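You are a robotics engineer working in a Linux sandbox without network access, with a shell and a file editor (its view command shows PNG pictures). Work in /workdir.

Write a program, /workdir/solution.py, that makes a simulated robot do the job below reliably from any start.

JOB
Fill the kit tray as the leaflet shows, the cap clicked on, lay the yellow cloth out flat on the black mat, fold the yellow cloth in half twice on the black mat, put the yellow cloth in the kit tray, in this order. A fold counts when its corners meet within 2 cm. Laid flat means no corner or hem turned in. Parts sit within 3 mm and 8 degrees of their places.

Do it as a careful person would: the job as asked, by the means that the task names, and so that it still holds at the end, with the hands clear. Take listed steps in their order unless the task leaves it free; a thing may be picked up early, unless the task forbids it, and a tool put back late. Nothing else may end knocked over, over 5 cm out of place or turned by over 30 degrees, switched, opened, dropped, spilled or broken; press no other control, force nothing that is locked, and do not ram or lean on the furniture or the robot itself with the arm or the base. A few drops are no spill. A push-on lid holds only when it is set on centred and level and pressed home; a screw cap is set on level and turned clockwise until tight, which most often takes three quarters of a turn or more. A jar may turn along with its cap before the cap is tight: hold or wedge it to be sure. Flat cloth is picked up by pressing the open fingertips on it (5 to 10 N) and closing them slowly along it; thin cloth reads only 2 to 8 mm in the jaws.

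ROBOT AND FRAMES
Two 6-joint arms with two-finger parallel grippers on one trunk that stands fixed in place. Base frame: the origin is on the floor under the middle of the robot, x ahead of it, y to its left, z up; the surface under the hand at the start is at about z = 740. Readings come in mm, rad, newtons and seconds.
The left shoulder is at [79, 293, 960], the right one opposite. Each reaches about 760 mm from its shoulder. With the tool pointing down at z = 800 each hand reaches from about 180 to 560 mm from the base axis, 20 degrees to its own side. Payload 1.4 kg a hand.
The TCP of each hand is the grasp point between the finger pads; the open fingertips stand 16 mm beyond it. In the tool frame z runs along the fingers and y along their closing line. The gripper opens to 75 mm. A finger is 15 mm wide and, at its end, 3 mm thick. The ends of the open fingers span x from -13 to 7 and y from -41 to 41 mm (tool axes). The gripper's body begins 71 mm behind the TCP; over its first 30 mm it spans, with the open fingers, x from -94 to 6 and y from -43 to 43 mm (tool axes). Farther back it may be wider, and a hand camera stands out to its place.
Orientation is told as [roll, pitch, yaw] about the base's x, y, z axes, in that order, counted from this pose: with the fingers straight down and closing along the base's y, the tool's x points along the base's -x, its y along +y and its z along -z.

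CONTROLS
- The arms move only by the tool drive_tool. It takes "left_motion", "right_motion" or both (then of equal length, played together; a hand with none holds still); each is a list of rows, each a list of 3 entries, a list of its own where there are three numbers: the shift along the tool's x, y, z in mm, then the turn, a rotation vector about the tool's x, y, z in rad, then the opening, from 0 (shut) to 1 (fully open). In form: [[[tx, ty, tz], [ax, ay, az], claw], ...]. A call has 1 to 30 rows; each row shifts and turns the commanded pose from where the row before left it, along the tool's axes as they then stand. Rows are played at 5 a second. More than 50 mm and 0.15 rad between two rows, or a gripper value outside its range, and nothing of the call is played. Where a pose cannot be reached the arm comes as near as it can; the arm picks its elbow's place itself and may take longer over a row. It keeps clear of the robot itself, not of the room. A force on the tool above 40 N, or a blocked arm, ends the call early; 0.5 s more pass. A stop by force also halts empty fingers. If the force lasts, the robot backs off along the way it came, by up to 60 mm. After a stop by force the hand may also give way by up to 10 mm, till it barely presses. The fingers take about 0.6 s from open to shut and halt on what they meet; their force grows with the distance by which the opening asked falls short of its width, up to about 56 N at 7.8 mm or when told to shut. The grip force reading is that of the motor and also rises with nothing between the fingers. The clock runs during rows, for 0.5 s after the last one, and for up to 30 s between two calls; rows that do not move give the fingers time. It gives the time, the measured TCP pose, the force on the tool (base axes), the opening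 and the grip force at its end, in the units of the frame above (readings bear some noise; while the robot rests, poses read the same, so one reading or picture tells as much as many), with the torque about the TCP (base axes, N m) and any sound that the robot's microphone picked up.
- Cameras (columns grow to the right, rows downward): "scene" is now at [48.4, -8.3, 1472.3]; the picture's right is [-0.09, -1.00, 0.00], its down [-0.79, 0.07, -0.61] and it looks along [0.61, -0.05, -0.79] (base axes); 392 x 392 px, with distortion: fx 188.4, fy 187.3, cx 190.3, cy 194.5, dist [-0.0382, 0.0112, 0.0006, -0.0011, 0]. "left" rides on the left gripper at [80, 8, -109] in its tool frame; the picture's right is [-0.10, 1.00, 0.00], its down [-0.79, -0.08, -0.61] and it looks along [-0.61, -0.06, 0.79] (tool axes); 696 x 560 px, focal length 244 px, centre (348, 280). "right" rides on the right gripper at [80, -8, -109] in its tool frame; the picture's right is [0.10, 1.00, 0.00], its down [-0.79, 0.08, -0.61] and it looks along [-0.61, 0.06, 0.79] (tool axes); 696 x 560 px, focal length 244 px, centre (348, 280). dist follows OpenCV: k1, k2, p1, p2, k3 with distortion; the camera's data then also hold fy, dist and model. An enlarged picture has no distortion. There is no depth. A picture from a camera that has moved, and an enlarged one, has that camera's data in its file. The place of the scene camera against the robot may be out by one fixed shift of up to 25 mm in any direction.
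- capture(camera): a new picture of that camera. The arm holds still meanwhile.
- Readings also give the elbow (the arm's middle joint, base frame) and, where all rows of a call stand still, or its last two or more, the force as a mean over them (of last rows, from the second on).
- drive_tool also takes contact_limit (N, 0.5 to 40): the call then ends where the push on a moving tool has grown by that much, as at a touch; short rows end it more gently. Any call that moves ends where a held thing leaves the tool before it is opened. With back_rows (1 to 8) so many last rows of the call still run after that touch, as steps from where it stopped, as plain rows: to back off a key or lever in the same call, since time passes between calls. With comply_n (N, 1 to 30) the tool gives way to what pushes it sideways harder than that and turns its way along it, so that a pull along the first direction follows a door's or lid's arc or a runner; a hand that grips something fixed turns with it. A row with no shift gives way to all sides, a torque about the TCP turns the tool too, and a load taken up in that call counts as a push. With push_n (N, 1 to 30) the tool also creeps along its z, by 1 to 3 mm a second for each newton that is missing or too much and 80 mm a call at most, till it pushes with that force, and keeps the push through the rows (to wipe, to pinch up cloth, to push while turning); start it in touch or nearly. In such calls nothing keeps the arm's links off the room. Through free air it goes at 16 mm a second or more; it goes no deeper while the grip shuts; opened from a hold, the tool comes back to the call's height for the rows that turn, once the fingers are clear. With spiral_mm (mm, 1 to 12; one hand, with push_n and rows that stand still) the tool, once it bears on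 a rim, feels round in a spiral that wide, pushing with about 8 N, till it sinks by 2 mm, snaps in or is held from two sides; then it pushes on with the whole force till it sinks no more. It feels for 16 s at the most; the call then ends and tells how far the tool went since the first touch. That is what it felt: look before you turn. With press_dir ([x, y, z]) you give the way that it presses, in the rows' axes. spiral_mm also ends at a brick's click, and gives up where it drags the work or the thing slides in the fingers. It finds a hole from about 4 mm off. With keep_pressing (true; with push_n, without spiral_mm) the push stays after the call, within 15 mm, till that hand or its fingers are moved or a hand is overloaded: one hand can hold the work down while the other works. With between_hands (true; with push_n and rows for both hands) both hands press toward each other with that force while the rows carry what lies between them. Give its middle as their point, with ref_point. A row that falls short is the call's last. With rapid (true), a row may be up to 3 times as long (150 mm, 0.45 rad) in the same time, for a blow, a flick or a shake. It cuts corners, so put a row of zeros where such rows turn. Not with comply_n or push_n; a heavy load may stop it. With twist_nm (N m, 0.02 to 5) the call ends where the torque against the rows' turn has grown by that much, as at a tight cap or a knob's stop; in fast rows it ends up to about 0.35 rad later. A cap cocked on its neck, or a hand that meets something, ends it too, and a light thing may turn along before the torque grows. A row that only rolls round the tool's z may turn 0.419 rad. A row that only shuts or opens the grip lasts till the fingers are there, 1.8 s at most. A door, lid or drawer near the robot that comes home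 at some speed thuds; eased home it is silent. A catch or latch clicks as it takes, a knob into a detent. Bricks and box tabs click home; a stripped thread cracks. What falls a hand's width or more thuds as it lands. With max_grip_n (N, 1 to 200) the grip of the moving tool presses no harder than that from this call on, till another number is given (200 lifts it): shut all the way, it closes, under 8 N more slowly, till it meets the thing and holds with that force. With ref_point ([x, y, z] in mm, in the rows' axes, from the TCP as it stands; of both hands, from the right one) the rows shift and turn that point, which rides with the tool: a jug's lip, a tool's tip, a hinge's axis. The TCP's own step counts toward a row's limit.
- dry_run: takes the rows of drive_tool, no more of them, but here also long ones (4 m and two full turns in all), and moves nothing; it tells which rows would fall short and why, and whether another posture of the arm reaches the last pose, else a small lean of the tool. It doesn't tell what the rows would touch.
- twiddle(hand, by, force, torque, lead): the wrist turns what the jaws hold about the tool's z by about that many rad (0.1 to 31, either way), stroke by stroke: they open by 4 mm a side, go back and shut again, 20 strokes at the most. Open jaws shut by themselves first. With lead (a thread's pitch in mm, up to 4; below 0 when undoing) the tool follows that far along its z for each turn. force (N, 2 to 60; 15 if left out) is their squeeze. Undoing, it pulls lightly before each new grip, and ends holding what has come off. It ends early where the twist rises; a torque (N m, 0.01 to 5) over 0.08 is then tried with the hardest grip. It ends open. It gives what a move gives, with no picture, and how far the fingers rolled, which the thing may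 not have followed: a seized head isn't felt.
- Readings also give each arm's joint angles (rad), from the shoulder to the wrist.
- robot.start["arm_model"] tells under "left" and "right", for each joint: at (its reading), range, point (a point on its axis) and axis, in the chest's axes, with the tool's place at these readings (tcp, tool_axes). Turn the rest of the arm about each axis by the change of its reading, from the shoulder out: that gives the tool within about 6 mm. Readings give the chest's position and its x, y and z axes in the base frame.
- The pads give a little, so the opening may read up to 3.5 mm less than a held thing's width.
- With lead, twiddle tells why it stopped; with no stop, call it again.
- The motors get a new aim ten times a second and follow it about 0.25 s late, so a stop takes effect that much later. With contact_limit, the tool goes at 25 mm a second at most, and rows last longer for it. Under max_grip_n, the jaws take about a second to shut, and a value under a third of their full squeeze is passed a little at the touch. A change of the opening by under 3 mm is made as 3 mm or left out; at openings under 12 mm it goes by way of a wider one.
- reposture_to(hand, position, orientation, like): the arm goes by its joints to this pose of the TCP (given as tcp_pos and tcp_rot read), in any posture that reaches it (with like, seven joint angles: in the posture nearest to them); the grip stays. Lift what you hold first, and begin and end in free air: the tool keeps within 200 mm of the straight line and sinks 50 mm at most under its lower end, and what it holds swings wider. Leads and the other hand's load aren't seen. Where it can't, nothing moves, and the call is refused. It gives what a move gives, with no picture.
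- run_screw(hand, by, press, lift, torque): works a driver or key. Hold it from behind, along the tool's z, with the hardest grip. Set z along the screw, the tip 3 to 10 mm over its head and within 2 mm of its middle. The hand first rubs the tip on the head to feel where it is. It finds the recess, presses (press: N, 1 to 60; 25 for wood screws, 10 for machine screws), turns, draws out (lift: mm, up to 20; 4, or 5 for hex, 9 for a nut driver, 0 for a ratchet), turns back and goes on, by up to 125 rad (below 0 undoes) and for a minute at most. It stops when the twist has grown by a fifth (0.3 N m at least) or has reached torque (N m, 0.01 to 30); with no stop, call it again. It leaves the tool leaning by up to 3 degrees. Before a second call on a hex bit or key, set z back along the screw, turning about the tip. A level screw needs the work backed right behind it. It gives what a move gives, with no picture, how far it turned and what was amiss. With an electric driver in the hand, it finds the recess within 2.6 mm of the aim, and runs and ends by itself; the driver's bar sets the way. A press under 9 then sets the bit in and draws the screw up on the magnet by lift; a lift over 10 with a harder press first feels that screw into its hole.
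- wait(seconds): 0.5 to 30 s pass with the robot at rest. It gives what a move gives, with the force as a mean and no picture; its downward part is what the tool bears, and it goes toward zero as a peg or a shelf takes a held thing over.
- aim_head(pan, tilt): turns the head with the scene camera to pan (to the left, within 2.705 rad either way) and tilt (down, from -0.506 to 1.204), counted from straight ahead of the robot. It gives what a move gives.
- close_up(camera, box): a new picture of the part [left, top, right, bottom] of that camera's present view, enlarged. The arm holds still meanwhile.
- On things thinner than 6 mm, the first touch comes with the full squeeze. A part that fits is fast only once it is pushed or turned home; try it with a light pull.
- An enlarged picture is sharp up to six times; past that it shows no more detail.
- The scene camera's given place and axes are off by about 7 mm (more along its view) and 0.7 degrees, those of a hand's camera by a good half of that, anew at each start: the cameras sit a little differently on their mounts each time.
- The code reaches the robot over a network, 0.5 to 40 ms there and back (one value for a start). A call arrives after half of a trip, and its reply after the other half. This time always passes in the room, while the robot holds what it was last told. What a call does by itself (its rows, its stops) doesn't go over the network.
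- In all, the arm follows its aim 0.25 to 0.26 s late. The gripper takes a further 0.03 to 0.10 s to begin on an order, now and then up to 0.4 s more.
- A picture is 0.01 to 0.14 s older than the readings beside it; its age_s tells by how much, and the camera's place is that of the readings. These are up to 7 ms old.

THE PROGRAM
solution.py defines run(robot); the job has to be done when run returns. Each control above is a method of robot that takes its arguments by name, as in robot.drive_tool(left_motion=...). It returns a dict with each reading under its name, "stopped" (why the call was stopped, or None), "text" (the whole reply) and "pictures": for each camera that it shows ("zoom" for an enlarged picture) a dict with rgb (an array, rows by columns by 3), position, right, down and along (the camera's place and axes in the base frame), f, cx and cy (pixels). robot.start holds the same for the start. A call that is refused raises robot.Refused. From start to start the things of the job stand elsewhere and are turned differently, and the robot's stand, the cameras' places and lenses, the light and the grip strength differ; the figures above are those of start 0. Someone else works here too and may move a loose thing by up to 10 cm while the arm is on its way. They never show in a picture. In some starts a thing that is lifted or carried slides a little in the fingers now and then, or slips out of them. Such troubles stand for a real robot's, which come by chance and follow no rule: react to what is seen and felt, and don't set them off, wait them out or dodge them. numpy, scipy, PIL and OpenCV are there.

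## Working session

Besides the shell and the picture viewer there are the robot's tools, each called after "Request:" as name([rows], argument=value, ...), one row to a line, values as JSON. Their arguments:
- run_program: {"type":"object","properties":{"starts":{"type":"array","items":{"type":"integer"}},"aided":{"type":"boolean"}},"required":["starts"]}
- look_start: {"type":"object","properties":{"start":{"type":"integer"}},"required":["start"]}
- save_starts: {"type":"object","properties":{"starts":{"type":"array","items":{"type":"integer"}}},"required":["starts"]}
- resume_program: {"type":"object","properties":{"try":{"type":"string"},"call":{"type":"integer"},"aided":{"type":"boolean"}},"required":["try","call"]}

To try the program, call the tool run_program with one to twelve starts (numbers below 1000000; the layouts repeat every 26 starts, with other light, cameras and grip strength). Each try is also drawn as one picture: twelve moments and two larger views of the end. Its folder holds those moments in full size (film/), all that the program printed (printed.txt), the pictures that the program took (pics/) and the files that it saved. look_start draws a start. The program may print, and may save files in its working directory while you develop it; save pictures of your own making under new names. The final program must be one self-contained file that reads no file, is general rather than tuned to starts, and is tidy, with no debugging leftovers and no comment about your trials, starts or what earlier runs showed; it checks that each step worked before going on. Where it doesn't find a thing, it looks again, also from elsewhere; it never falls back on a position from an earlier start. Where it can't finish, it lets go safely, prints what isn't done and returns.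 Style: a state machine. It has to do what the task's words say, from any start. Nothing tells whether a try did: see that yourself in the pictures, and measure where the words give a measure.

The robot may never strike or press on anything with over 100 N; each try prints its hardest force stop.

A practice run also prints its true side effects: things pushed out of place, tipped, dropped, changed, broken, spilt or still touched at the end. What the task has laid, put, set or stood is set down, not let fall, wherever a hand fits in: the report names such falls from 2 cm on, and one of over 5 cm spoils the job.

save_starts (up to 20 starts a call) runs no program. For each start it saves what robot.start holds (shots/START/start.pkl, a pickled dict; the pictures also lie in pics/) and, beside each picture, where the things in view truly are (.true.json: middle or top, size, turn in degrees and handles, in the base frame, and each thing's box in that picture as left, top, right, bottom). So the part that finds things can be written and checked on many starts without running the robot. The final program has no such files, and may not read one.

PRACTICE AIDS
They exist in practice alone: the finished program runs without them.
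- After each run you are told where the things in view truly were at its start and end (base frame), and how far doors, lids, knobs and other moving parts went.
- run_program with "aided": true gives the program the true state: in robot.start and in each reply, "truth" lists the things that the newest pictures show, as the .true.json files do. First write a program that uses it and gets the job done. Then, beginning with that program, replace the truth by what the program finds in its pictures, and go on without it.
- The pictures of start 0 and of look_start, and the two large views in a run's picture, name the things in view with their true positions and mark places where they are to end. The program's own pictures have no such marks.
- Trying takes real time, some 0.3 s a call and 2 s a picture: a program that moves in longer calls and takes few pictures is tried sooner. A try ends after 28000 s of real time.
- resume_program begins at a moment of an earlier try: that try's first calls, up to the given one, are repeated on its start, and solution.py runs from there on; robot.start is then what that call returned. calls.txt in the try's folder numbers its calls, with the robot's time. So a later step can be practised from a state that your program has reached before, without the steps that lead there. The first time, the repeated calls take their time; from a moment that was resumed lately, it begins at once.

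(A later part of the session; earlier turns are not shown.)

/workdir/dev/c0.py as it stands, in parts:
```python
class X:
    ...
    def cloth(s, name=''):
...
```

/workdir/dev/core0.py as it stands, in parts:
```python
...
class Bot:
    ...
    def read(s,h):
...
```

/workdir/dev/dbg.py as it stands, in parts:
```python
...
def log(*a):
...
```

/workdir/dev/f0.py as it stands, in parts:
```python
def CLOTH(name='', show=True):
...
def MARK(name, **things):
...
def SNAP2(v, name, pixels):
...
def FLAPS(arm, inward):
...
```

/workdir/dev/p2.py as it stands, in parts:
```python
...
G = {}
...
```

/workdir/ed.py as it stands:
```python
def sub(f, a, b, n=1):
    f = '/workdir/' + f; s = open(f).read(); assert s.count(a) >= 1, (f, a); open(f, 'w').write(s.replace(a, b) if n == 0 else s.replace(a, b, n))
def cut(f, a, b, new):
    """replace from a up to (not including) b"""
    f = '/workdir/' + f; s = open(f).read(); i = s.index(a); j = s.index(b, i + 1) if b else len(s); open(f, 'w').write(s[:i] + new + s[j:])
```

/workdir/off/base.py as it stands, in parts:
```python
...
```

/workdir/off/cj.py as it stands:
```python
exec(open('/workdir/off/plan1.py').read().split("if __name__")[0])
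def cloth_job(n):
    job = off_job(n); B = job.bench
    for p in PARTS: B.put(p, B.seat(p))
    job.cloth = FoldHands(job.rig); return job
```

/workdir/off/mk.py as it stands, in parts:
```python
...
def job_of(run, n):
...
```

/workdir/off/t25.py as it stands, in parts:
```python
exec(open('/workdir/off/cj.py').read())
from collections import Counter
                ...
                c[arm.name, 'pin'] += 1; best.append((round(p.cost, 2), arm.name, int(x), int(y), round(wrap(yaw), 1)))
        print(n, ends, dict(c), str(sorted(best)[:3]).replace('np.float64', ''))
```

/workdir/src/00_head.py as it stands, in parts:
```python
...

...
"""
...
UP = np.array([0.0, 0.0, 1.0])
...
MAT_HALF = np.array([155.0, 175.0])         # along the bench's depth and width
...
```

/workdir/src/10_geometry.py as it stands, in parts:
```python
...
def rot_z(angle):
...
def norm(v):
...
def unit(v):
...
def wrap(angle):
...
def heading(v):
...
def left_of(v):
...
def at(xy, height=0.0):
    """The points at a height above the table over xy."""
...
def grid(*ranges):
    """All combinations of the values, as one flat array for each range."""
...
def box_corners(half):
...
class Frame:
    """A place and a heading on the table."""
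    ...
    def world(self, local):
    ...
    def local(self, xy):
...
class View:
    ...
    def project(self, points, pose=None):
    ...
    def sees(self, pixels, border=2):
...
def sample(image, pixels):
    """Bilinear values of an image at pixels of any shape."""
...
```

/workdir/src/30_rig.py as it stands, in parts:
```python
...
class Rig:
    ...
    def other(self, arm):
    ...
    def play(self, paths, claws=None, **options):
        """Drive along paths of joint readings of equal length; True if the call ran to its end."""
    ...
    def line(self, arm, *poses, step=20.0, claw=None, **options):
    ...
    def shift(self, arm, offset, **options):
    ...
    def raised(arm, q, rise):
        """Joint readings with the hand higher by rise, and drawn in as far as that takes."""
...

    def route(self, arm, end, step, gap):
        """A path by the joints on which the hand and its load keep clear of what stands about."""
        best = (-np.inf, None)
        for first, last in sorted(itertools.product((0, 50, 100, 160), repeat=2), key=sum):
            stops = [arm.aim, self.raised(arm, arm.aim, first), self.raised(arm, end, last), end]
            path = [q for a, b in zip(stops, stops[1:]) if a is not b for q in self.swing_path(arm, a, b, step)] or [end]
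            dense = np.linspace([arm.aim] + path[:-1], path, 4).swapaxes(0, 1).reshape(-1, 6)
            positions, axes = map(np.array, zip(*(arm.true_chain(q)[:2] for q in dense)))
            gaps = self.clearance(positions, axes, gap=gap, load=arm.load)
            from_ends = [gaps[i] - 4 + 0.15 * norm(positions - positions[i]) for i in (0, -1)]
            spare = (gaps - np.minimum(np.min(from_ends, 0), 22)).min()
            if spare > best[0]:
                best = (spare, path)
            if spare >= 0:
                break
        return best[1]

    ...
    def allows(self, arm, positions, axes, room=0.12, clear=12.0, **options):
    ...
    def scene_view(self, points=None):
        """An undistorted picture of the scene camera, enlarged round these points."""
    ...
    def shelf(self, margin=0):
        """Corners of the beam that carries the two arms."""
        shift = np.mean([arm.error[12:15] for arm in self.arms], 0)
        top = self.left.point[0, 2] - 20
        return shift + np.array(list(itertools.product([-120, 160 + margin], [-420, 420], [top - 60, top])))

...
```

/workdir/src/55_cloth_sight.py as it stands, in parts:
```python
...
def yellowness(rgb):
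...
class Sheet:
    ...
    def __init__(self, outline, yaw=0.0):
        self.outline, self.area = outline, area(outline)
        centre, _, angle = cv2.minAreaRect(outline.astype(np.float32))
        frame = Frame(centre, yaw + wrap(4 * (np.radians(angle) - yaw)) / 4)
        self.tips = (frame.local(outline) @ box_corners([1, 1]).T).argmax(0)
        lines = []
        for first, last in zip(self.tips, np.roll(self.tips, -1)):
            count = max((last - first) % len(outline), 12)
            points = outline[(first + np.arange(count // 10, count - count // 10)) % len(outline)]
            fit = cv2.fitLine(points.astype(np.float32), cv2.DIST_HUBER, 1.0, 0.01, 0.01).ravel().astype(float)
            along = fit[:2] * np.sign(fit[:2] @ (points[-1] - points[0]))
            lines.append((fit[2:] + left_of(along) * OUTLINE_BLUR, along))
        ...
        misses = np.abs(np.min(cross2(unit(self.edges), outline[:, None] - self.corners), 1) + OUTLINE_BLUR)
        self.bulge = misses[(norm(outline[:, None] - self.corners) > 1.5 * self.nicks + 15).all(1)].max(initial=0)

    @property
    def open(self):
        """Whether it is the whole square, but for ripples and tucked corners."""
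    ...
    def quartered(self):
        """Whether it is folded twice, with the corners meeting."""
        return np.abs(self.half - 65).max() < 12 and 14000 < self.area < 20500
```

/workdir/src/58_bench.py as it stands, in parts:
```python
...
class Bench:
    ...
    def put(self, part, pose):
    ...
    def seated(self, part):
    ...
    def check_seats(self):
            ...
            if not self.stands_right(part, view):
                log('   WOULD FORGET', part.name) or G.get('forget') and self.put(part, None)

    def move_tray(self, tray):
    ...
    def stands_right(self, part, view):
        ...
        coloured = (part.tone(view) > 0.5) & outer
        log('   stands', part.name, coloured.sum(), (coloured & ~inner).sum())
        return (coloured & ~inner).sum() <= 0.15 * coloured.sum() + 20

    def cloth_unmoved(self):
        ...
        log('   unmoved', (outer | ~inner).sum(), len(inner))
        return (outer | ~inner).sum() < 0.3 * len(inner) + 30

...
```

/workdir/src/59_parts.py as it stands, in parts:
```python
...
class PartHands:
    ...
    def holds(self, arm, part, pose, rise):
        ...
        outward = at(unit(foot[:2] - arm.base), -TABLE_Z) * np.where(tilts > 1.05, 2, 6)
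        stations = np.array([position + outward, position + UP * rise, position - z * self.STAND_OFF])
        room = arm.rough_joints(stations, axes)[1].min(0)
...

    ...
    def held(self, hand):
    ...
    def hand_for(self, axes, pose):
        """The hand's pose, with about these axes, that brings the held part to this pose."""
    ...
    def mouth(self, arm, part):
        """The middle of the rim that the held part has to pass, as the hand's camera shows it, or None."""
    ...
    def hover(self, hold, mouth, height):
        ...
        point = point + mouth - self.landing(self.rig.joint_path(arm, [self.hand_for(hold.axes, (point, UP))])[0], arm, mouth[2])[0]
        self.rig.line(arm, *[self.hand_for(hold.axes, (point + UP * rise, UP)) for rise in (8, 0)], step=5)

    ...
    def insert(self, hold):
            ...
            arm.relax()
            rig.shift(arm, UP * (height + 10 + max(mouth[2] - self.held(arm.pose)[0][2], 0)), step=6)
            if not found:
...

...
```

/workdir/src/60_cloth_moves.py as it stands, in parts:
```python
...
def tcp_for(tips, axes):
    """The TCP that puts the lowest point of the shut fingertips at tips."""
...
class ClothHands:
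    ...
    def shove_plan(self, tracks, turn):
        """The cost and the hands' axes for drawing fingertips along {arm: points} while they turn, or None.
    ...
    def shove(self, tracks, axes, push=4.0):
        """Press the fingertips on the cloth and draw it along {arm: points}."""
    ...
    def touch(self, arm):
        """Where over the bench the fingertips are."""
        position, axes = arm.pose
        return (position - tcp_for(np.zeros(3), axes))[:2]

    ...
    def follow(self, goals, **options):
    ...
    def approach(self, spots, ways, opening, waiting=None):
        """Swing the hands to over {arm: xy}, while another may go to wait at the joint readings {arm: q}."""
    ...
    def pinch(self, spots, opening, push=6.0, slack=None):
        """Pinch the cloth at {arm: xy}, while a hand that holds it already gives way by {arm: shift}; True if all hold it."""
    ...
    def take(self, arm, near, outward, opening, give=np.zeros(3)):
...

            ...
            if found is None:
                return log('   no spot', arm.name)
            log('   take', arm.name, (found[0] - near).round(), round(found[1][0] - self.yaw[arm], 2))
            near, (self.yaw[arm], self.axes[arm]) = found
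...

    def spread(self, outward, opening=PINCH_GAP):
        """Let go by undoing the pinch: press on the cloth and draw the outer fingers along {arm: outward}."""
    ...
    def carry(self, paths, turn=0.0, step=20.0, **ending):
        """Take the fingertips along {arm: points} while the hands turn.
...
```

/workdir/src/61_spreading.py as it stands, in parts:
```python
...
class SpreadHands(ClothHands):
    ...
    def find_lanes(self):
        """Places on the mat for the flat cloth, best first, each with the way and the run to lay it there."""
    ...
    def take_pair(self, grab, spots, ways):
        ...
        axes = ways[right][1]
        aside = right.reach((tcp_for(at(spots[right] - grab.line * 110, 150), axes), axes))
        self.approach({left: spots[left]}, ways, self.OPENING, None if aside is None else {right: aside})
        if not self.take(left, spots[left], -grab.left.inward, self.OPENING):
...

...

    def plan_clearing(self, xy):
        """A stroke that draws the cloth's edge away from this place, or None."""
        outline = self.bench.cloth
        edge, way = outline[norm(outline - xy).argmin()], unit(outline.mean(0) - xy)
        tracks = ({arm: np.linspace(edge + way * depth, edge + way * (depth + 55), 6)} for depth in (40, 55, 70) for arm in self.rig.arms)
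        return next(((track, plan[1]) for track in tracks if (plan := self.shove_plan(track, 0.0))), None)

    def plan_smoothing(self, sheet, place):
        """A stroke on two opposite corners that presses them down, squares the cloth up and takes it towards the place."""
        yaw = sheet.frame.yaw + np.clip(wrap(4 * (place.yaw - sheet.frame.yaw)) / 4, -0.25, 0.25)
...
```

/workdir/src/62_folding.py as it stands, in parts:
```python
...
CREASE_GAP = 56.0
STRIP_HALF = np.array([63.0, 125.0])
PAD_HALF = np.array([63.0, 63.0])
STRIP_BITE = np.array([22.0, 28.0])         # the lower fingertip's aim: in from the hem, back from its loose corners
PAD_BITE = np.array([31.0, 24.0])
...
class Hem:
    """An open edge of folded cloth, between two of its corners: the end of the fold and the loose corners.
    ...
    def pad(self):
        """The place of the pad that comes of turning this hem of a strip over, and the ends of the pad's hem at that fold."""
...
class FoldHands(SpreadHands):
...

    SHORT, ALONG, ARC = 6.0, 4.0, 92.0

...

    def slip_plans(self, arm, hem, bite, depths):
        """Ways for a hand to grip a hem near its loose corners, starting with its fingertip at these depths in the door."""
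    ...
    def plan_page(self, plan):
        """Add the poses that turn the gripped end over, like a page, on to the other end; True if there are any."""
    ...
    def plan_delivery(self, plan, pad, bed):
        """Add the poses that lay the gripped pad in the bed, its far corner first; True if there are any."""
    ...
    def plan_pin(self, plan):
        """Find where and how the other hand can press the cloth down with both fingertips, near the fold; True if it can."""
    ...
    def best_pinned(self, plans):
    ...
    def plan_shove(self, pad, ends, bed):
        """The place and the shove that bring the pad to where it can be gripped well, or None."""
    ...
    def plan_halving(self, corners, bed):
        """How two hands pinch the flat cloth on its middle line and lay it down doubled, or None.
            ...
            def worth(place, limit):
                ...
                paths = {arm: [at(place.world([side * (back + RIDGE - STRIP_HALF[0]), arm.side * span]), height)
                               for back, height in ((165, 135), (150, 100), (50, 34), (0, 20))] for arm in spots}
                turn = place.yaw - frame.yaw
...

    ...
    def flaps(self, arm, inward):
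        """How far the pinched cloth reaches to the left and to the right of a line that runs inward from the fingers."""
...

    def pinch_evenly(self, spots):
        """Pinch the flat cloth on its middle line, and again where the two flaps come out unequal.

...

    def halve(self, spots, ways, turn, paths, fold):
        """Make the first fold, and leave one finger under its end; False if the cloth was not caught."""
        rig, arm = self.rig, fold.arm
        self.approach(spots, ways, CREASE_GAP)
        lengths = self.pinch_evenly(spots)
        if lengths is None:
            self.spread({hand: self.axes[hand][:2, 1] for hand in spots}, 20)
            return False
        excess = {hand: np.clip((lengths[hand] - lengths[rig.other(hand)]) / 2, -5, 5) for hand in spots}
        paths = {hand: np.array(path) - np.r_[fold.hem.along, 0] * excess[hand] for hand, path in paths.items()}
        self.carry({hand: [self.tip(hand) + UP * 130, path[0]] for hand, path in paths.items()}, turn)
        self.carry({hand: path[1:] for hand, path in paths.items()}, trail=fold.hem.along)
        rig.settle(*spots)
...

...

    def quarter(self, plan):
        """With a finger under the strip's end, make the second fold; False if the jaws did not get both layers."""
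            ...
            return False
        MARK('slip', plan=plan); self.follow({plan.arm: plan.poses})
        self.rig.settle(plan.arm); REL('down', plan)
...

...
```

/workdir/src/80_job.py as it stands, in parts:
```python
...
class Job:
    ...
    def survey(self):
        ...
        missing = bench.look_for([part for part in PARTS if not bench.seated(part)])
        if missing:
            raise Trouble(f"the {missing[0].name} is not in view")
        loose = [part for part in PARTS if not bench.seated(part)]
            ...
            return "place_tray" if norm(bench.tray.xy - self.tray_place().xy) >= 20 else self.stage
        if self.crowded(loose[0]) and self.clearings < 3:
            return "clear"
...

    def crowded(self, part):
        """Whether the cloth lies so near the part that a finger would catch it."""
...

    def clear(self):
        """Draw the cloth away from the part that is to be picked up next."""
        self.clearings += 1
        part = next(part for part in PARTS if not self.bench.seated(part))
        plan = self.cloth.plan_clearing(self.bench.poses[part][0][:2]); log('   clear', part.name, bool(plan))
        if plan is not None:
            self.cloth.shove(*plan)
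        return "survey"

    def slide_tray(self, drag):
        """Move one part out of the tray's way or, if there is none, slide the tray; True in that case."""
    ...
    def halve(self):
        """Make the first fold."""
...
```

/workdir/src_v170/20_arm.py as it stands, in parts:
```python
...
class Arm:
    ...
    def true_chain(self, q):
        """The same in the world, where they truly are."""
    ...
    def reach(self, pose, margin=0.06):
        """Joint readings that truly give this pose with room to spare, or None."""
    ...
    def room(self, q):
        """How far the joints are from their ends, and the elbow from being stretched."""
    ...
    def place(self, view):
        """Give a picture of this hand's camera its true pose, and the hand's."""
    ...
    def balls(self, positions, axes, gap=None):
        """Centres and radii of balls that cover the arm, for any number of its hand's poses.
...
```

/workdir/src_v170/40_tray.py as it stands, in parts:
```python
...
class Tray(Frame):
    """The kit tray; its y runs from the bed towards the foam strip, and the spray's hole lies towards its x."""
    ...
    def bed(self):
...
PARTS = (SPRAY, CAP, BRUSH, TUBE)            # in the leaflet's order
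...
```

```bash
cd /workdir && sed -n '586p' runs/173_start105/spy.txt | cut -c1-420; grep -h -o "the [a-z]* [a-z ]* leant on[^[|]*" runs/1[4-7]*/spy.txt | sed 's/[0-9]* N//' | sort | uniq -c; grep -l "leant on" runs/1[4-7]*/spy.txt;  sed -n '/def rough_joints/,/def [a-z_]*(self, [a-z]*):$/p' src/20_arm.py | head -30; cat > off/a3.py <<'E'
exec(open('/workdir/off/mk.py').read())
import re
job = job_of(173, 105); rig = job.rig; arm = rig.left
l = open('runs/173_start105/spy.txt').read().split('\n')[585]
like = np.array(eval(re.search(r"'like': (\[[^]]*\])", l).group(1))); q = like[arm.joints]
pose = arm.true_chain(q)[:2]; c, r = arm.balls(*pose); beam = rig.shelf().max(0)
print(q, arm.limits.round(2).tolist(), pose[0], beam, rig.shelf().min(0))
for a, b in zip(c[:14], r): print(a.round(), b, round(norm(np.maximum(a - beam, 0)[::2]) - b, 1))
E
python3 off/a3.py
```

```text
586 741.8 reposture_to {'hand': 'left', 'position': [336.09954400752804, 183.09967100582776, 747.9001492112282], 'orientation': [-1.0120039158580818, 0.08199825250156323, 0.8460025545841984], 'like': [-0.07226743409632866, 0.9051795965036594, 0.0, 2.7847868403248643, -1.3640264255040955, 0.8803558139489192, 1.1274024612396867]}  hardest press of base, trunk or arm so far: 33 N []
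      2 the left forearm leant on something, up to  
      4 the tool got the left forearm leant on something, up to  
runs/173_start105/spy.txt
    def rough_joints(self, position, tool):
        """Joint readings, to a degree or so, for any number of true poses, and the room that they leave."""
        turn = rot(self.error[15:18])
        position = (position - self.point[0] - self.error[12:15]) @ turn + self.point[0]
        angles, within = self.link_angles(position, turn.T @ tool)
        q = self.home + self.senses * wrap(angles - self.home_angles) - self.error[:6]
        return q, np.where(within, self.room(q), -1.0)

    def reach(self, pose, margin=0.06):
        """Joint readings that truly give this pose with room to spare, or None."""
        q, room = self.rough_joints(*pose)
        if room < margin - 0.1:
            return None
        q, reached = self.solve(pose, np.clip(q, *self.limits.T), self.true_chain)
        return q if reached and self.room(q) >= margin else None

    def room(self, q):
[-0.07  0.91  2.78 -1.36  0.88  1.13] [[-2.58, 3.02], [-1.54, 2.06], [0.03, 3.05], [-1.54, 1.54], [0.03, 3.11], [-2.06, 2.06]] [328.81 165.02 762.84] [143.23 398.01 901.17] [-136.77 -441.99  841.17]
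[ 56. 282. 962.] 40.0 20.5
[ 108.  286. 1003.] 40.0 61.8
[ 159.  290. 1044.] 40.0 104.0
[ 211.  293. 1086.] 40.0 156.3
[ 262.  297. 1127.] 40.0 215.0
[ 250.  296. 1087.] 40.0 173.9
[ 238.  295. 1046.] 40.0 133.3
[ 226.  294. 1006.] 40.0 93.5
[214. 293. 966.] 40.0 55.7
[202. 293. 925.] 40.0 23.4
[190. 292. 885.] 45.0 1.5
[249. 296. 840.] 40.0 65.3
[205. 293. 874.] 47.0 14.7
[287. 299. 891.] 37.0 106.4
```

```bash
cd /workdir && python3 - <<'E'
import cv2, numpy as np, glob
rows = []
for kind in ('pack', 'inspect'):
    r = []
    for s in (121, 124, 128, 111, 114, 127):
        f = sorted(glob.glob(f'runs/173_start{s}/s*_{kind}*.png'))
        im = cv2.imread(f[0]) if f else np.zeros((300, 300, 3), np.uint8)
        r.append(cv2.resize(im, (310, 310), interpolation=cv2.INTER_AREA))
    rows.append(np.hstack(r))
cv2.imwrite('view/a.png', np.vstack(rows))
E
grep -h -A0 "^#.*area 1[4-9]\|^#.*area 2[0-1]" runs/173_start{121,124,128,111,114,127}/log.txt | grep -v "^#1 " | cut -c1-140
```

```text
--
#5 call 366 area 16951 sides [132. 123. 129. 125.] diag [178. 182.] nicks [1.1 3.1 1.8 4.5] bulge 4.8
--
#6 call 382 area 16889 sides [129. 123. 132. 125.] diag [177. 183.] nicks [0.4 2.5 3.5 4.5] bulge 5.6
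--
#7 call 429 area 15486 sides [122. 119. 124. 121.] diag [167. 176.] nicks [2.9 0.9 1.2 0.2] bulge 6.8
--
--
#5 call 457 area 17262 sides [133. 122. 131. 130.] diag [186. 178.] nicks [8.4 7.6 3.2 2.1] bulge 4.5
--
#6 call 475 area 16451 sides [126. 122. 126. 127.] diag [178. 176.] nicks [0.9 8.5 1.2 2.7] bulge 2.3
--
#7 call 519 area 14483 sides [124.  99. 117. 130.] diag [151. 178.] nicks [0.9 1.9 0.2 7.5] bulge 32.5
--
--
#9 call 578 area 17207 sides [135. 126. 129. 125.] diag [181. 183.] nicks [9.3 2.8 0.5 0.9] bulge 1.4
--
#10 call 592 area 17223 sides [135. 124. 128. 129.] diag [185. 180.] nicks [8.4 0.5 0.3 0.5] bulge 2.9
--
#11 call 641 area 16856 sides [123. 127. 130. 127.] diag [173. 185.] nicks [1.5 3.6 0.4 4.3] bulge 5.9
--
--
#6 call 567 area 17304 sides [139. 125. 128. 124.] diag [183. 183.] nicks [4.4 2.7 3.1 0.2] bulge 3.2
--
#7 call 583 area 17204 sides [140. 124. 126. 127.] diag [181. 183.] nicks [2.9 5.8 2.8 1.5] bulge 4.7
--
#8 call 631 area 14550 sides [117. 127. 111. 121.] diag [165. 171.] nicks [2.8 4.4 2.7 1.2] bulge 5.4
--
--
#14 call 700 area 16837 sides [127. 124. 134. 124.] diag [179. 181.] nicks [3.1 0.5 0.4 2.3] bulge 2.1
--
#15 call 713 area 17094 sides [129. 127. 130. 127.] diag [180. 183.] nicks [3.4 2.  0.3 2.9] bulge 2.1
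--
#16 call 760 area 15942 sides [138. 125. 120. 116.] diag [176. 176.] nicks [12.1  4.7  2.4  1.2] bulge 2.3
--
--
#4 call 498 area 17089 sides [133. 120. 129. 142.] diag [191. 178.] nicks [20.3  0.4  5.   3.2] bulge 5.5
--
#5 call 515 area 16782 sides [138. 119. 122. 141.] diag [188. 178.] nicks [21.   2.7  3.2  1.8] bulge 5.3
--
#6 call 566 area 17213 sides [126. 165. 141.  97.] diag [202. 163.] nicks [ 1.6  9.8 24.4  3.3] bulge 21.1
```

View /workdir/view/a.png

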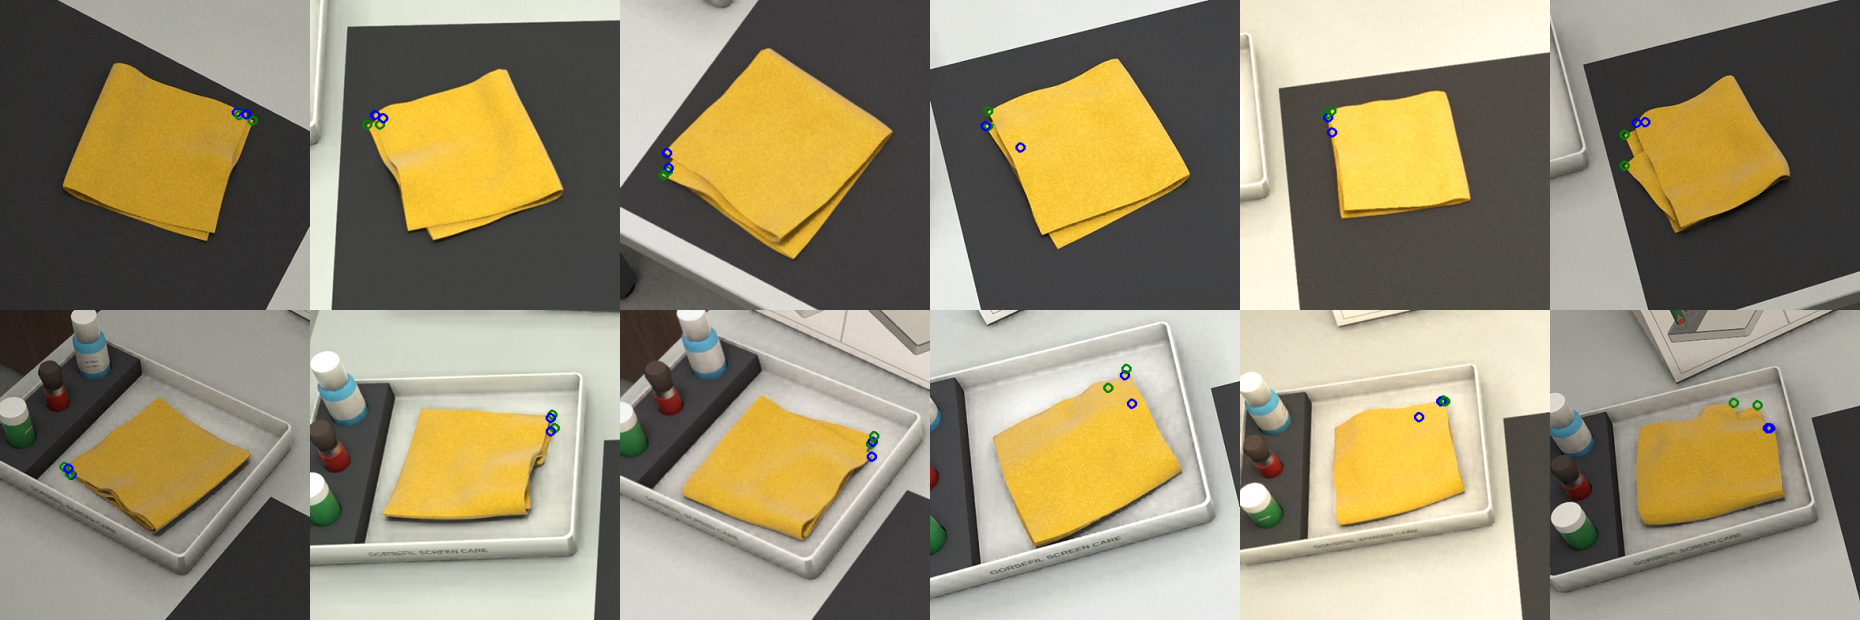

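```bash
cd /workdir && grep -n "^[A-Z_]* *=" src/00_head.py src/10_geometry.py src/20_arm.py src/30_rig.py | cut -c1-150; sed -n '/    def covered/,/    def hide/p' src/10_geometry.py; sed -n '/    def room/,/^$/p' src/20_arm.py; sed -n '/^class Part/,/def find/p' src/40_tray.py | sed -n '/def fit/,/^$/p'; sed -n '/^def fit_contour/,/^$/p;/^def fit_edges/,/^$/p' src/10_geometry.py | head -50
```

```text
src/00_head.py:16:HANDS = ("left", "right")
src/00_head.py:17:TABLE_Z = 740.0
src/00_head.py:18:UP = np.array([0.0, 0.0, 1.0])
src/00_head.py:19:TOOL_DOWN = np.diag([-1.0, 1.0, -1.0])
src/00_head.py:20:FULL_GAP = 75.0
src/00_head.py:21:TIP = 16.0                                  # the fingertips stand this far beyond the TCP
src/00_head.py:22:MAT_HALF = np.array([155.0, 175.0])         # along the bench's depth and width
    def covered(self, points, margin=0):
        """A mask of the convex hull of these points."""
        pixels, mask = np.clip(self.project(points), -4000, 4000), np.zeros_like(self.hidden)
        hull = cv2.convexHull(np.rint(pixels).astype(np.int32))
        cv2.fillConvexPoly(mask, hull, 1)
        if margin >= 1:
            cv2.polylines(mask, [hull], True, 1, int(2 * margin))
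        return mask > 0

    def hide(self, points, margin=0):
    def room(self, q):
        """How far the joints are from their ends, and the elbow from being stretched."""
        ends = np.minimum(q - self.limits[:, 0], self.limits[:, 1] - q)
        return np.minimum(ends.min(-1), q[..., 2] - 0.3)

    def fit(self, view, pose, sigma, reach):
        """The pose to which the part's contour leads; pose(x) gives the foot and the axis. Also the share that fits."""
        x, share = fit_contour(view, -self.tone(view), lambda x: self.contour(view.position, *pose(x)), sigma, reach, self.is_edge)
        return pose(x), share

def fit_contour(view, image, contour, sigma, reach, accept):
    """The values x, near zero, for which contour(x) lies where the image rises outwards, and the share that fits.
```

```bash
cd /workdir && cat > /tmp/e1.py <<'E'
from ed import *
sub('src/00_head.py', 'MAT_HALF =', 'BEAM_FRONT = 160.0                          # of the beam that carries the two arms\nMAT_HALF =')
sub('src/30_rig.py', '[-120, 160 + margin]', '[-120, BEAM_FRONT + margin]')
sub('src/20_arm.py', '''        return q, np.where(within, self.room(q), -1.0)
''', '''        leans = np.cumsum(angles[..., 1:3], -1)
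        out = norm(self.point[1, :2] - self.base) + np.sin(leans) @ self.lengths
        ahead = self.base[0] + out * np.cos(angles[..., 0]) - BEAM_FRONT
        above = self.point[1, 2] - self.point[0, 2] + 20 + np.cos(leans) @ self.lengths
        wrist_room = (np.hypot(np.maximum(ahead, 0), np.maximum(above, 0)) - 45) / 100
        return q, np.where(within, np.minimum(self.room(q), np.where(wrist_room < 0.2, wrist_room, np.inf)), -1.0)
''')
sub('src/30_rig.py', '''    def route(self, arm, end, step, gap):''', '''    def lift(self, arm, rise):
        """Raise a hand straight up, as long as it reaches that."""
        return self.play({arm: [self.raised(arm, arm.aim, height) for height in np.linspace(0, rise, int(rise / 6) + 2)[1:]]})

    def route(self, arm, end, step, gap):''')
sub('src/59_parts.py', '''            rig.shift(arm, UP * (height + 10 + max(mouth[2] - self.held(arm.pose)[0][2], 0)), step=6)''',
 '''            rig.lift(arm, height + 10 + max(mouth[2] - self.held(arm.pose)[0][2], 0))''')
sub('src/59_parts.py', '''        self.rig.line(arm, *[self.hand_for(hold.axes, (point + UP * rise, UP)) for rise in (8, 0)], step=5)''',
 '''        above, low = (self.hand_for(hold.axes, (point + UP * rise, UP)) for rise in (8, 0))
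        self.rig.line(arm, *[above] * (arm.reach(above, 0.0) is not None), low, step=5)''')
sub('src/59_parts.py', '''[position + outward, position + UP * rise, position''', '''[position + outward, position + outward + UP * rise, position''')
sub('src/59_parts.py', '''        position, axes = arm.pose
        for xy in sorted(self.free_spots''', '''        self.rig.lift(arm, 25)
        position, axes = arm.pose
        for xy in sorted(self.free_spots''')
sub('src/61_spreading.py', '''        aside = right.reach((tcp_for(at(spots[right] - grab.line * 110, 150), axes), axes))
''', '''        places = (tcp_for(at(spots[right] - grab.line * 110 + [ahead, 0], 150), axes) for ahead in (0, 40, 80))
        aside = next((right.reach((place, axes)) for place in places if rig.allows(right, place, axes[None], 0.1, 25)), None)
''')
cut('src/61_spreading.py', '    def plan_clearing', '    def plan_smoothing', '''    def plan_clearing(self, xy):
        """A stroke that draws the cloth along the bench, away from this place; or None."""
        outline, along = self.bench.cloth, self.rig.mat.axes[1]
        edge, way = outline[norm(outline - xy).argmin()], along * np.sign((outline.mean(0) - xy) @ along)
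        starts = [edge + unit(outline.mean(0) - edge) * depth for depth in (40, 55, 70)]
        tracks = ({arm: np.linspace(start, start + way * 60, 6)} for start in starts for arm in self.rig.arms)
        return next(((track, plan[1]) for track in tracks if (plan := self.shove_plan(track, 0.0))), None)

''')
sub('src/80_job.py', '''        if missing:
            raise''', '''        if missing and self.troubles and self.clearings < 2:
            return "clear"
        if missing:
            raise''')
sub('src/80_job.py', 'self.crowded(loose[0]) and self.clearings < 3', 'self.crowded(loose[0]) and self.clearings < 2')
cut('src/80_job.py', '    def clear(self)', '        if plan is not None:\n            self.cloth.shove(*plan)', '''    def clear(self):
        """Draw the cloth away from a part that it may hide, or from the one that is to be picked up next."""
        bench, mat = self.bench, self.rig.mat
        self.clearings += 1
        if all(part in bench.poses for part in PARTS):
            xy = next(bench.poses[part][0][:2] for part in PARTS if not bench.seated(part))
        else:
            xy = bench.cloth.mean(0) + np.array([100, -100]) @ mat.axes
        plan = self.cloth.plan_clearing(xy); log('   clear', xy, bool(plan))
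''')
sub('src/58_bench.py', '< 0.3 * len(inner) + 30', '< 0.5 * len(inner) + 30')
sub('src/58_bench.py', "log('   WOULD FORGET', part.name) or G.get('forget') and self.put(part, None)", "self.put(part, None); log('   FORGET', part.name)")
sub('src/58_bench.py', "        log('   stands', part.name, coloured.sum(), (coloured & ~inner).sum())\n", "")
sub('src/60_cloth_moves.py', "                return log('   no spot', arm.name)", "                log('   no spot', arm.name)\n                return False")
sub('src/55_cloth_sight.py', '''        self.bulge = misses[(norm(outline[:, None] - self.corners) > 1.5 * self.nicks + 15).all(1)].max(initial=0)
''', '''        self.bulge = misses[(norm(outline[:, None] - self.corners) > 1.5 * self.nicks + 15).all(1)].max(initial=0)
        sharp = norm(outline[(self.tips + 10) % len(outline)] - outline[self.tips - 10]) < 16.8
        self.nicks[sharp & (self.nicks < 12)] *= 0.4
''')
sub('src/55_cloth_sight.py', '''14000 < self.area < 20500''', '''14000 < self.area < 20500 and self.nicks.max() < 13''')
# folding
sub('src/62_folding.py', 'SHORT, ALONG, ARC = 6.0, 4.0, 92.0', '''SHORT, ALONG, ARC = 10.0, 1.0, 92.0
    LAYING = ((185, 136), (172, 122), (102, 98), (42, 40), (0, 20))      # run and height; the hems meet the mat at a flat angle''')
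sub('src/62_folding.py', 'for back, height in ((165, 135), (150, 100), (50, 34), (0, 20))] for arm in spots}', 'for back, height in self.LAYING] for arm in spots}')
cut('src/62_folding.py', '    def pinch_evenly', '        self.carry({hand: [self.tip(hand) + UP * 130', '''    def halve(self, spots, ways, turn, paths, fold):
        """Make the first fold, and leave one finger under its end; False if the cloth was not caught."""
        rig, arm = self.rig, fold.arm
        self.approach(spots, ways, CREASE_GAP)
        if not self.pinch(spots, CREASE_GAP):
            self.spread({hand: self.axes[hand][:2, 1] for hand in spots}, 20)
            return False
        for hand in spots: inward = unit(spots[rig.other(hand)] - spots[hand]); log('   flaps', hand.name, self.flaps(hand, inward), 'gap', hand.gap, 'lead', -np.sign(left_of(inward) @ rot_z(-turn)[:2, :2] @ fold.hem.along)); FLAPS(hand, inward)
''')
sub('src/62_folding.py', '''        self.carry({hand: path[1:] for hand, path in paths.items()}, trail=fold.hem.along)''', '''        HANG(fold)
        self.carry({hand: path[1:] for hand, path in paths.items()}, trail=fold.hem.along)''')
sub('src/62_folding.py', '''    def quarter(self, plan):''', '''    def far_offset(self, hem):
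        """How far the corners at the strip's other end lie from where they usually do, as the scene camera shows it."""
        view = self.rig.scene_view(at(hem.opposite + box_corners([60, 60])))
        offset, steps = np.zeros(2), np.arange(-25, 25, 0.5)
        for way, aside, usual in ((hem.inward, hem.along, 2.0), (hem.along, hem.inward, 8.0)):
            pixels = view.project(at(hem.opposite - aside * np.arange(12, 33, 4)[:, None, None] + way * steps[:, None], 3))
            reaches = (steps[0] + 0.5 * (sample(yellowness(view.rgb), pixels) > 0.6).sum(-1))[view.sees(pixels).all(-1)]
            if len(reaches) > 2:
                offset += way * np.clip(np.median(reaches) - usual, -12, 12)
        log('   far', (offset @ np.c_[hem.inward, hem.along]).round(1)); SNAP2(view, 'far', pixels[None])
        return offset

    def quarter(self, plan):''')
sub('src/62_folding.py', '''        MARK('slip', plan=plan); self.follow({plan.arm: plan.poses})''', '''        offsets = np.linspace(np.zeros(3), np.r_[self.far_offset(plan.hem), 0], len(plan.poses))
        poses = [(position + offset, axes) for (position, axes), offset in zip(plan.poses, offsets)]
        reachable = self.rig.allows(plan.arm, *map(np.array, zip(*poses)), 0.03, 4, skim=14).all()
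        MARK('slip', plan=plan); self.follow({plan.arm: poses if reachable else plan.poses})''')
E
python3 /tmp/e1.py && cat >> dev/f0.py <<'E'
def HANG(plan):
    C = CLOTH(show=False); h = plan.hem; H = G['job'].cloth
    if C is None: return
    out = []
    for arm in (plan.arm, G['job'].rig.other(plan.arm)):
        tip = arm.pose[0] - tcp_for(np.zeros(3), arm.pose[1]); L = (C - tip) @ np.c_[np.r_[h.inward, 0], np.r_[h.along, 0], UP]; L = L[np.argsort(np.abs(L[:, 0]))[:2]]
        out.append(L[np.argsort(L[:, 1])].round().astype(int).tolist())
    log('    hang', out, 'tip z', round(tip[2] - 740))
E
grep -n "self.lengths" src/20_arm.py | head -3; sed -i 's/^def cloth_job/def cloth_job/; s/FoldHands(job.rig)/FoldHands(job.rig, B)/' off/cj.py; python3 off/a3.py | head -1
```

```text
80:        self.lengths = norm(np.diff(np.vstack([self.point[1:4], wrist]), axis=0))
142:        upper, fore, palm = self.lengths
159:        out = norm(self.point[1, :2] - self.base) + np.sin(leans) @ self.lengths
[-0.07  0.91  2.78 -1.36  0.88  1.13] [[-2.58, 3.02], [-1.54, 2.06], [0.03, 3.05], [-1.54, 1.54], [0.03, 3.11], [-2.06, 2.06]] [328.81 165.02 762.84] [143.23 398.01 901.17] [-136.77 -441.99  841.17]
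```

```bash
cd /workdir && python3 - <<'E'
from ed import *
sub('src/20_arm.py', 'np.sin(leans) @ self.lengths', 'np.sin(leans) @ self.lengths[:2]')
sub('src/20_arm.py', 'np.cos(leans) @ self.lengths', 'np.cos(leans) @ self.lengths[:2]')
E
cat > off/fold_map.py <<'E'
exec(open('/workdir/off/cj.py').read())
for arg in sys.argv[1:]:
    n, sx, sy, dx, dy = (list(map(int, arg.split(','))) + [0] * 4)[:5]
    job = cloth_job(n); H, rig = job.cloth, job.rig; B = job.bench
    rig.mat = mat = Frame(rig.mat.xy + [sx, sy], rig.mat.yaw)
    B.move_tray(Tray(B.tray.xy + [sx, sy] + np.array([dx, dy]) @ mat.axes, B.tray.yaw))
    t0 = time.time(); L = H.find_lanes(); t1 = time.time(); place = L[0][0]
    plan = H.plan_halving(place.world(box_corners([126, 126])), B.tray.bed); t2 = time.time()
    out = [arg, 'lanes', len(L), sum(l[1] > 0 for l in L), mat.local(place.xy).round(), round(place.yaw, 2), L[0][1:3], round(L[0][3], 2)]
    if plan:
        f = plan[-1]; pad, ends = f.hem.pad()
        out += ['turn', round(plan[2], 1), f.arm.name, 'c', round(f.cost, 2), 'pad', mat.local(pad.xy).round(), round(pad.yaw, 2)]
        s = H.plan_shove(pad, ends, B.tray.bed)
        out += ['shove', s and (round(s[0], 2), mat.local(s[1].xy).round(), round(wrap(s[1].yaw - pad.yaw), 2))]
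    print(str(' '.join(map(str, out))).replace('np.float64', '').replace('array', ''), 't', round(t1 - t0), round(t2 - t1), flush=True)
E
export OMP_NUM_THREADS=1 OPENBLAS_NUM_THREADS=1
(python3 off/fold_map.py 0 1 4 7 8 15 17 20 23 1,-15,-15 17,-15,15 7,-15,-15 > /tmp/o1 2>&1 &) ; python3 off/fold_map.py 3 13 16 24 25,0,0,0,93 25,0,0,-38,60 25,0,0,-15,42 3,15,-15 24,15,-15 16,-15,-15 13,15,-15 > /tmp/o2 2>&1; sleep 5; cat /tmp/o1 /tmp/o2
```

```text
0 lanes 72 28 [20. 20.] 0.0 (1, 330) 0.58 turn 0.0 right c 0.27 pad [40. 62.] -0.0 shove ((0.64), ([40., 63.]), -0.5) t 8 12
1 lanes 80 30 [0. 0.] 0.0 (-1, 330) 0.57 turn 0.0 left c 0.79 pad [  0. -41.] 0.0 shove ((0.86), ([  0., -42.]), 0.25) t 8 12
4 lanes 81 35 [  0. -20.] 0.0 (1, 330) 0.54 turn 0.0 left c 0.27 pad [  0. -62.] 0.0 shove ((0.74), ([  0., -63.]), 0.5) t 8 11
7 lanes 59 11 [0. 0.] 0.0 (-1, 330) 0.64 turn 0.0 right c 0.18 pad [40. 62.] -0.0 shove ((0.56), ([40., 63.]), -0.5) t 7 9
8 lanes 36 6 [-20.  38.] 0.0 (-1, 330) 0.83 turn 0.0 right c 0.22 pad [40. 62.] -0.0 shove ((0.61), ([40., 63.]), -0.75) t 4 8
15 lanes 79 29 [0. 0.] 0.0 (-1, 330) 0.58 turn 0.2 right c 0.19 pad [28. 61.] 0.2 shove ((0.66), ([20., 63.]), -0.5) t 8 12
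17 lanes 50 7 [  0. -20.] 0.0 (-1, 330) 0.73 turn 0.2 left c 0.42 pad [ 52. -61.] 0.2 shove ((0.58), ([ 40., -63.]), 0.5) t 5 6
3 lanes 29 13 [0. 0.] 0.79 (-1, 280) 0.66 turn -0.2 right c 0.18 pad [-61.  75.] 0.59 shove ((0.74), ([-40.,  63.]), -1.0) t 3 8
13 lanes 57 13 [-0. 38.] -0.79 (-1, 330) 0.68 turn -0.2 right c 0.24 pad [-61.  75.] 0.59 shove ((0.85), ([-40.,  63.]), -1.0) t 5 13
16 lanes 16 4 [20. 38.] 0.79 (-1, 330) 1.04 turn -0.2 right c 0.3 pad [-61.  75.] 0.59 shove ((0.85), ([-40.,  84.]), -1.25) t 2 9
24 lanes 58 28 [20. 38.] 0.79 (1, 330) 0.54 turn 0.0 right c 0.18 pad [-62.  84.] 0.79 shove ((0.85), ([-60.,  84.]), -1.5) t 5 10
25,0,0,0,93 lanes 57 13 [0. 0.] 0.79 (-1, 280) 0.7 t 5 8
25,0,0,-38,60 lanes 38 8 [ 0. 20.] -0.79 (-1, 330) 0.74 t 4 8
25,0,0,-15,42 lanes 25 5 [0. 0.] -0.79 (-1, 330) 0.76 t 2 8
3,15,-15 lanes 32 16 [0. 0.] 0.79 (-1, 280) 0.56 turn -0.2 right c 0.18 pad [-61.  75.] 0.59 shove ((0.75), ([-60.,  84.]), -1.25) t 3 8
24,15,-15 lanes 62 34 [ 0. 38.] 0.79 (1, 330) 0.5 turn 0.0 right c 0.18 pad [-62.  63.] 0.79 shove ((0.91), ([-40.,  63.]), -1.25) t 5 12
16,-15,-15 lanes 6 2 [60. 38.] 0.79 (-1, 330) 2.07 turn -0.2 right c 0.3 pad [-61.  75.] 0.59 shove ((0.85), ([-40.,  84.]), -1.25) t 1 9
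13,15,-15 lanes 62 18 [0. 0.] 0.79 (-1, 280) 0.65 turn -0.6 right c 0.18 pad [-51.  56.] 0.19 shove ((0.69), ([-40.,  63.]), -0.5) t 6 10
```

```bash
cd /workdir && cat > off/a4.py <<'E'
exec(open('/workdir/off/cj.py').read())
for arg in sys.argv[1:]:
    n, dx, dy = map(int, arg.split(','))
    job = cloth_job(n); H, rig = job.cloth, job.rig; B = job.bench; mat = rig.mat
    B.move_tray(Tray(B.tray.xy + np.array([dx, dy]) @ mat.axes, B.tray.yaw)); bed = B.tray.bed
    out = {}
    for ends in ((0, 3), (3, 0)):
        for x, y, turn in zip(*grid([-60, 0, 60], [-60, 0, 60], np.arange(12) * np.pi / 6)):
            pad = Frame(mat.world([x, y]), turn)
            for arm in rig.arms:
                p = next(H.slip_plans(arm, Hem(pad.world(box_corners(PAD_HALF)), *ends), PAD_BITE, (-20, 14)), None)
                c = out.setdefault((ends, arm.name), [0, 0, 0])
                if p:
                    c[0] += 1
                    if H.plan_delivery(p, pad, bed):
                        c[1] += 1; c[2] += bool(H.plan_pin(p))
    print(arg, bed.xy.round(), out, flush=True)
E
export OMP_NUM_THREADS=1; (python3 off/a4.py 25,0,93 25,-38,60 25,-70,80 > /tmp/o1 &) ; python3 off/a4.py 13,0,0 24,0,0 25,-110,90 25,-40,93; cat /tmp/o1; cat /tmp/o1 | wc -l
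```

```text
13,0,0 [635.   6.] {((0, 3), 'left'): [18, 18, 16], ((0, 3), 'right'): [4, 4, 0], ((3, 0), 'left'): [5, 5, 5], ((3, 0), 'right'): [23, 23, 22]}
24,0,0 [671. -29.] {((0, 3), 'left'): [17, 0, 0], ((0, 3), 'right'): [8, 8, 0], ((3, 0), 'left'): [9, 1, 1], ((3, 0), 'right'): [23, 23, 23]}
25,-110,90 [606. 129.] {((0, 3), 'left'): [11, 11, 9], ((0, 3), 'right'): [4, 0, 0], ((3, 0), 'left'): [4, 0, 0], ((3, 0), 'right'): [23, 0, 0]}
25,-40,93 [658.  81.] {((0, 3), 'left'): [15, 15, 13], ((0, 3), 'right'): [4, 0, 0], ((3, 0), 'left'): [5, 0, 0], ((3, 0), 'right'): [23, 0, 0]}
25,0,93 [686.  53.] {((0, 3), 'left'): [18, 18, 16], ((0, 3), 'right'): [4, 0, 0], ((3, 0), 'left'): [5, 0, 0], ((3, 0), 'right'): [23, 0, 0]}
25,-38,60 [636.  57.] {((0, 3), 'left'): [12, 12, 10], ((0, 3), 'right'): [4, 4, 0], ((3, 0), 'left'): [5, 0, 0], ((3, 0), 'right'): [22, 0, 0]}
25,-70,80 [628.  93.] {((0, 3), 'left'): [11, 11, 9], ((0, 3), 'right'): [3, 0, 0], ((3, 0), 'left'): [5, 0, 0], ((3, 0), 'right'): [22, 0, 0]}
20 lanes 76 38 [0. 0.] 0.0 (1, 330) 0.45 turn 0.2 right c 0.27 pad [-12.  61.] 0.2 shove ((1.63), ([-40., -21.]), 2.5) t 7 33
4
```

```bash
cd /workdir && cat /tmp/o1 | tail -5 | cut -c400-; cat > off/a5.py <<'E'
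exec(open('/workdir/off/cj.py').read())
n, dx, dy, cx, cy = map(int, sys.argv[1].split(','))
job = cloth_job(n); H, rig = job.cloth, job.rig; B = job.bench; mat = rig.mat; left, right = rig.arms
B.move_tray(Tray(B.tray.xy + np.array([dx, dy]) @ mat.axes, B.tray.yaw))
corners = Frame(mat.world([cx, cy]), mat.yaw).world(box_corners([126, 126])); middles = (corners + np.roll(corners, -1, 0)) / 2
for i, folder in itertools.product(range(4), rig.arms):
    line = unit(middles[i] - middles[i - 2]); spots = {left: middles[i] - line * 18, right: middles[i - 2] + line * 18}
    pinch = H.plan(spots, dict.fromkeys(spots, left_of(line)), senses={folder: -folder.side}); print(i, round(heading(line) - np.pi / 2, 2), folder.name, pinch and round(pinch[0], 2))
for side, folder in itertools.product((1, -1), rig.arms):
    out = []
    for yaw in np.arange(-1.6, 1.7, 0.2):
        c = [0, 0, 0, 0]
        for x, y in zip(*grid(np.arange(-80, 81, 20), np.arange(-105, 106, 21))):
            place = Frame(mat.world([x, y]), yaw)
            if not (np.abs(mat.local(place.world(box_corners(STRIP_HALF)))) < MAT_HALF - 16).all(): continue
            c[0] += 1; hem = Hem(place.world(box_corners(STRIP_HALF)), *((1, 0) if folder is left else (2, 3))[::side])
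            P = list(H.slip_plans(folder, hem, STRIP_BITE, (14,))); c[1] += bool(P); P = [p for p in P if H.plan_page(p)]; c[2] += bool(P); c[3] += bool(H.best_pinned(P))
        if c[1]: out.append((round(yaw, 1), *c))
    print(side, folder.name, str(out).replace('np.float64', ''))
E
python3 off/a5.py 25,0,93,0,0
```

```text
20 lanes 76 38 [0. 0.] 0.0 (1, 330) 0.45 turn 0.2 right c 0.27 pad [-12.  61.] 0.2 shove ((1.63), ([-40., -21.]), 2.5) t 7 33

0 -0.79 left None
0 -0.79 right None
1 0.79 left None
1 0.79 right 0.4
2 -3.93 left None
2 -3.93 right None
3 -2.36 left None
3 -2.36 right None
1 left [((-1.0), 15, 1, 0, 0), ((-0.8), 21, 11, 5, 5), ((-0.6), 15, 14, 5, 5), ((-0.4), 3, 3, 0, 0), ((-0.2), 1, 1, 0, 0)]
1 right [((0.2), 3, 2, 2, 2), ((0.6), 7, 7, 7, 7), ((0.8), 9, 9, 7, 7), ((1.0), 7, 7, 4, 4), ((1.4), 3, 2, 0, 0)]
-1 left []
-1 right []
```

```bash
cd /workdir && cat > off/a6.py <<'E'
exec(open('/workdir/off/cj.py').read())
for arg in sys.argv[1:]:
    n, sx, sy, dx, dy = map(int, arg.split(','))
    job = cloth_job(n); H, rig = job.cloth, job.rig; B = job.bench; left, right = rig.arms
    rig.mat = mat = Frame(rig.mat.xy + [sx, sy], rig.mat.yaw)
    B.move_tray(Tray(B.tray.xy + [sx, sy] + np.array([dx, dy]) @ mat.axes, B.tray.yaw))
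    for cx, cy, t in ((0, 38, 0), (20, 38, 0), (20, 20, 0), (0, 30, .12), (0, 30, -.12)):
        corners = Frame(mat.world([cx, cy]), mat.yaw + t).world(box_corners([126, 126])); middles = (corners + np.roll(corners, -1, 0)) / 2
        line = unit(middles[0] - middles[2]); spots = {left: middles[0] - line * 18, right: middles[2] + line * 18}
        single = [bool(H.plan({a: spots[a]}, {a: left_of(line)}, senses={left: -1})) for a in spots]
        pinch = H.plan(spots, dict.fromkeys(spots, left_of(line)), senses={left: -1})
        plan = pinch and H.plan_halving(corners, B.tray.bed)
        print(arg, cx, cy, t, single, pinch and round(pinch[0], 2), plan and (plan[-1].arm.name, round(plan[2], 2), round(plan[-1].cost, 2)), flush=True)
E
(python3 off/a6.py 25,12,-17,0,93 > /tmp/o3 &); python3 off/a6.py 25,0,0,0,93 25,-15,-15,0,93; sleep 3; cat /tmp/o3; grep -v "^ *$" /tmp/o1 | tail -4 | tr -d '\0' | cut -c1-200
```

```text
25,0,0,0,93 0 38 0 [True, True] 0.51 ('left', 0.0, np.float64(0.38))
25,0,0,0,93 20 38 0 [False, True] None None
25,0,0,0,93 20 20 0 [False, True] None None
25,0,0,0,93 0 30 0.12 [True, True] 0.45 ('left', 0.0, np.float64(0.53))
25,0,0,0,93 0 30 -0.12 [True, True] None None
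25,-15,-15,0,93 0 38 0 [True, True] None None
25,-15,-15,0,93 20 38 0 [False, True] None None
25,-15,-15,0,93 20 20 0 [False, True] None None
25,-15,-15,0,93 0 30 0.12 [True, True] 0.45 ('left', 0.0, np.float64(1.16))
25,-15,-15,0,93 0 30 -0.12 [True, True] None None
25,12,-17,0,93 0 38 0 [False, True] None None
25,12,-17,0,93 20 38 0 [False, True] None None
25,12,-17,0,93 20 20 0 [False, True] None None
25,12,-17,0,93 0 30 0.12 [True, True] 0.45 None
25,12,-17,0,93 0 30 -0.12 [False, True] None Nonegrep: /tmp/o1: binary file matches
```

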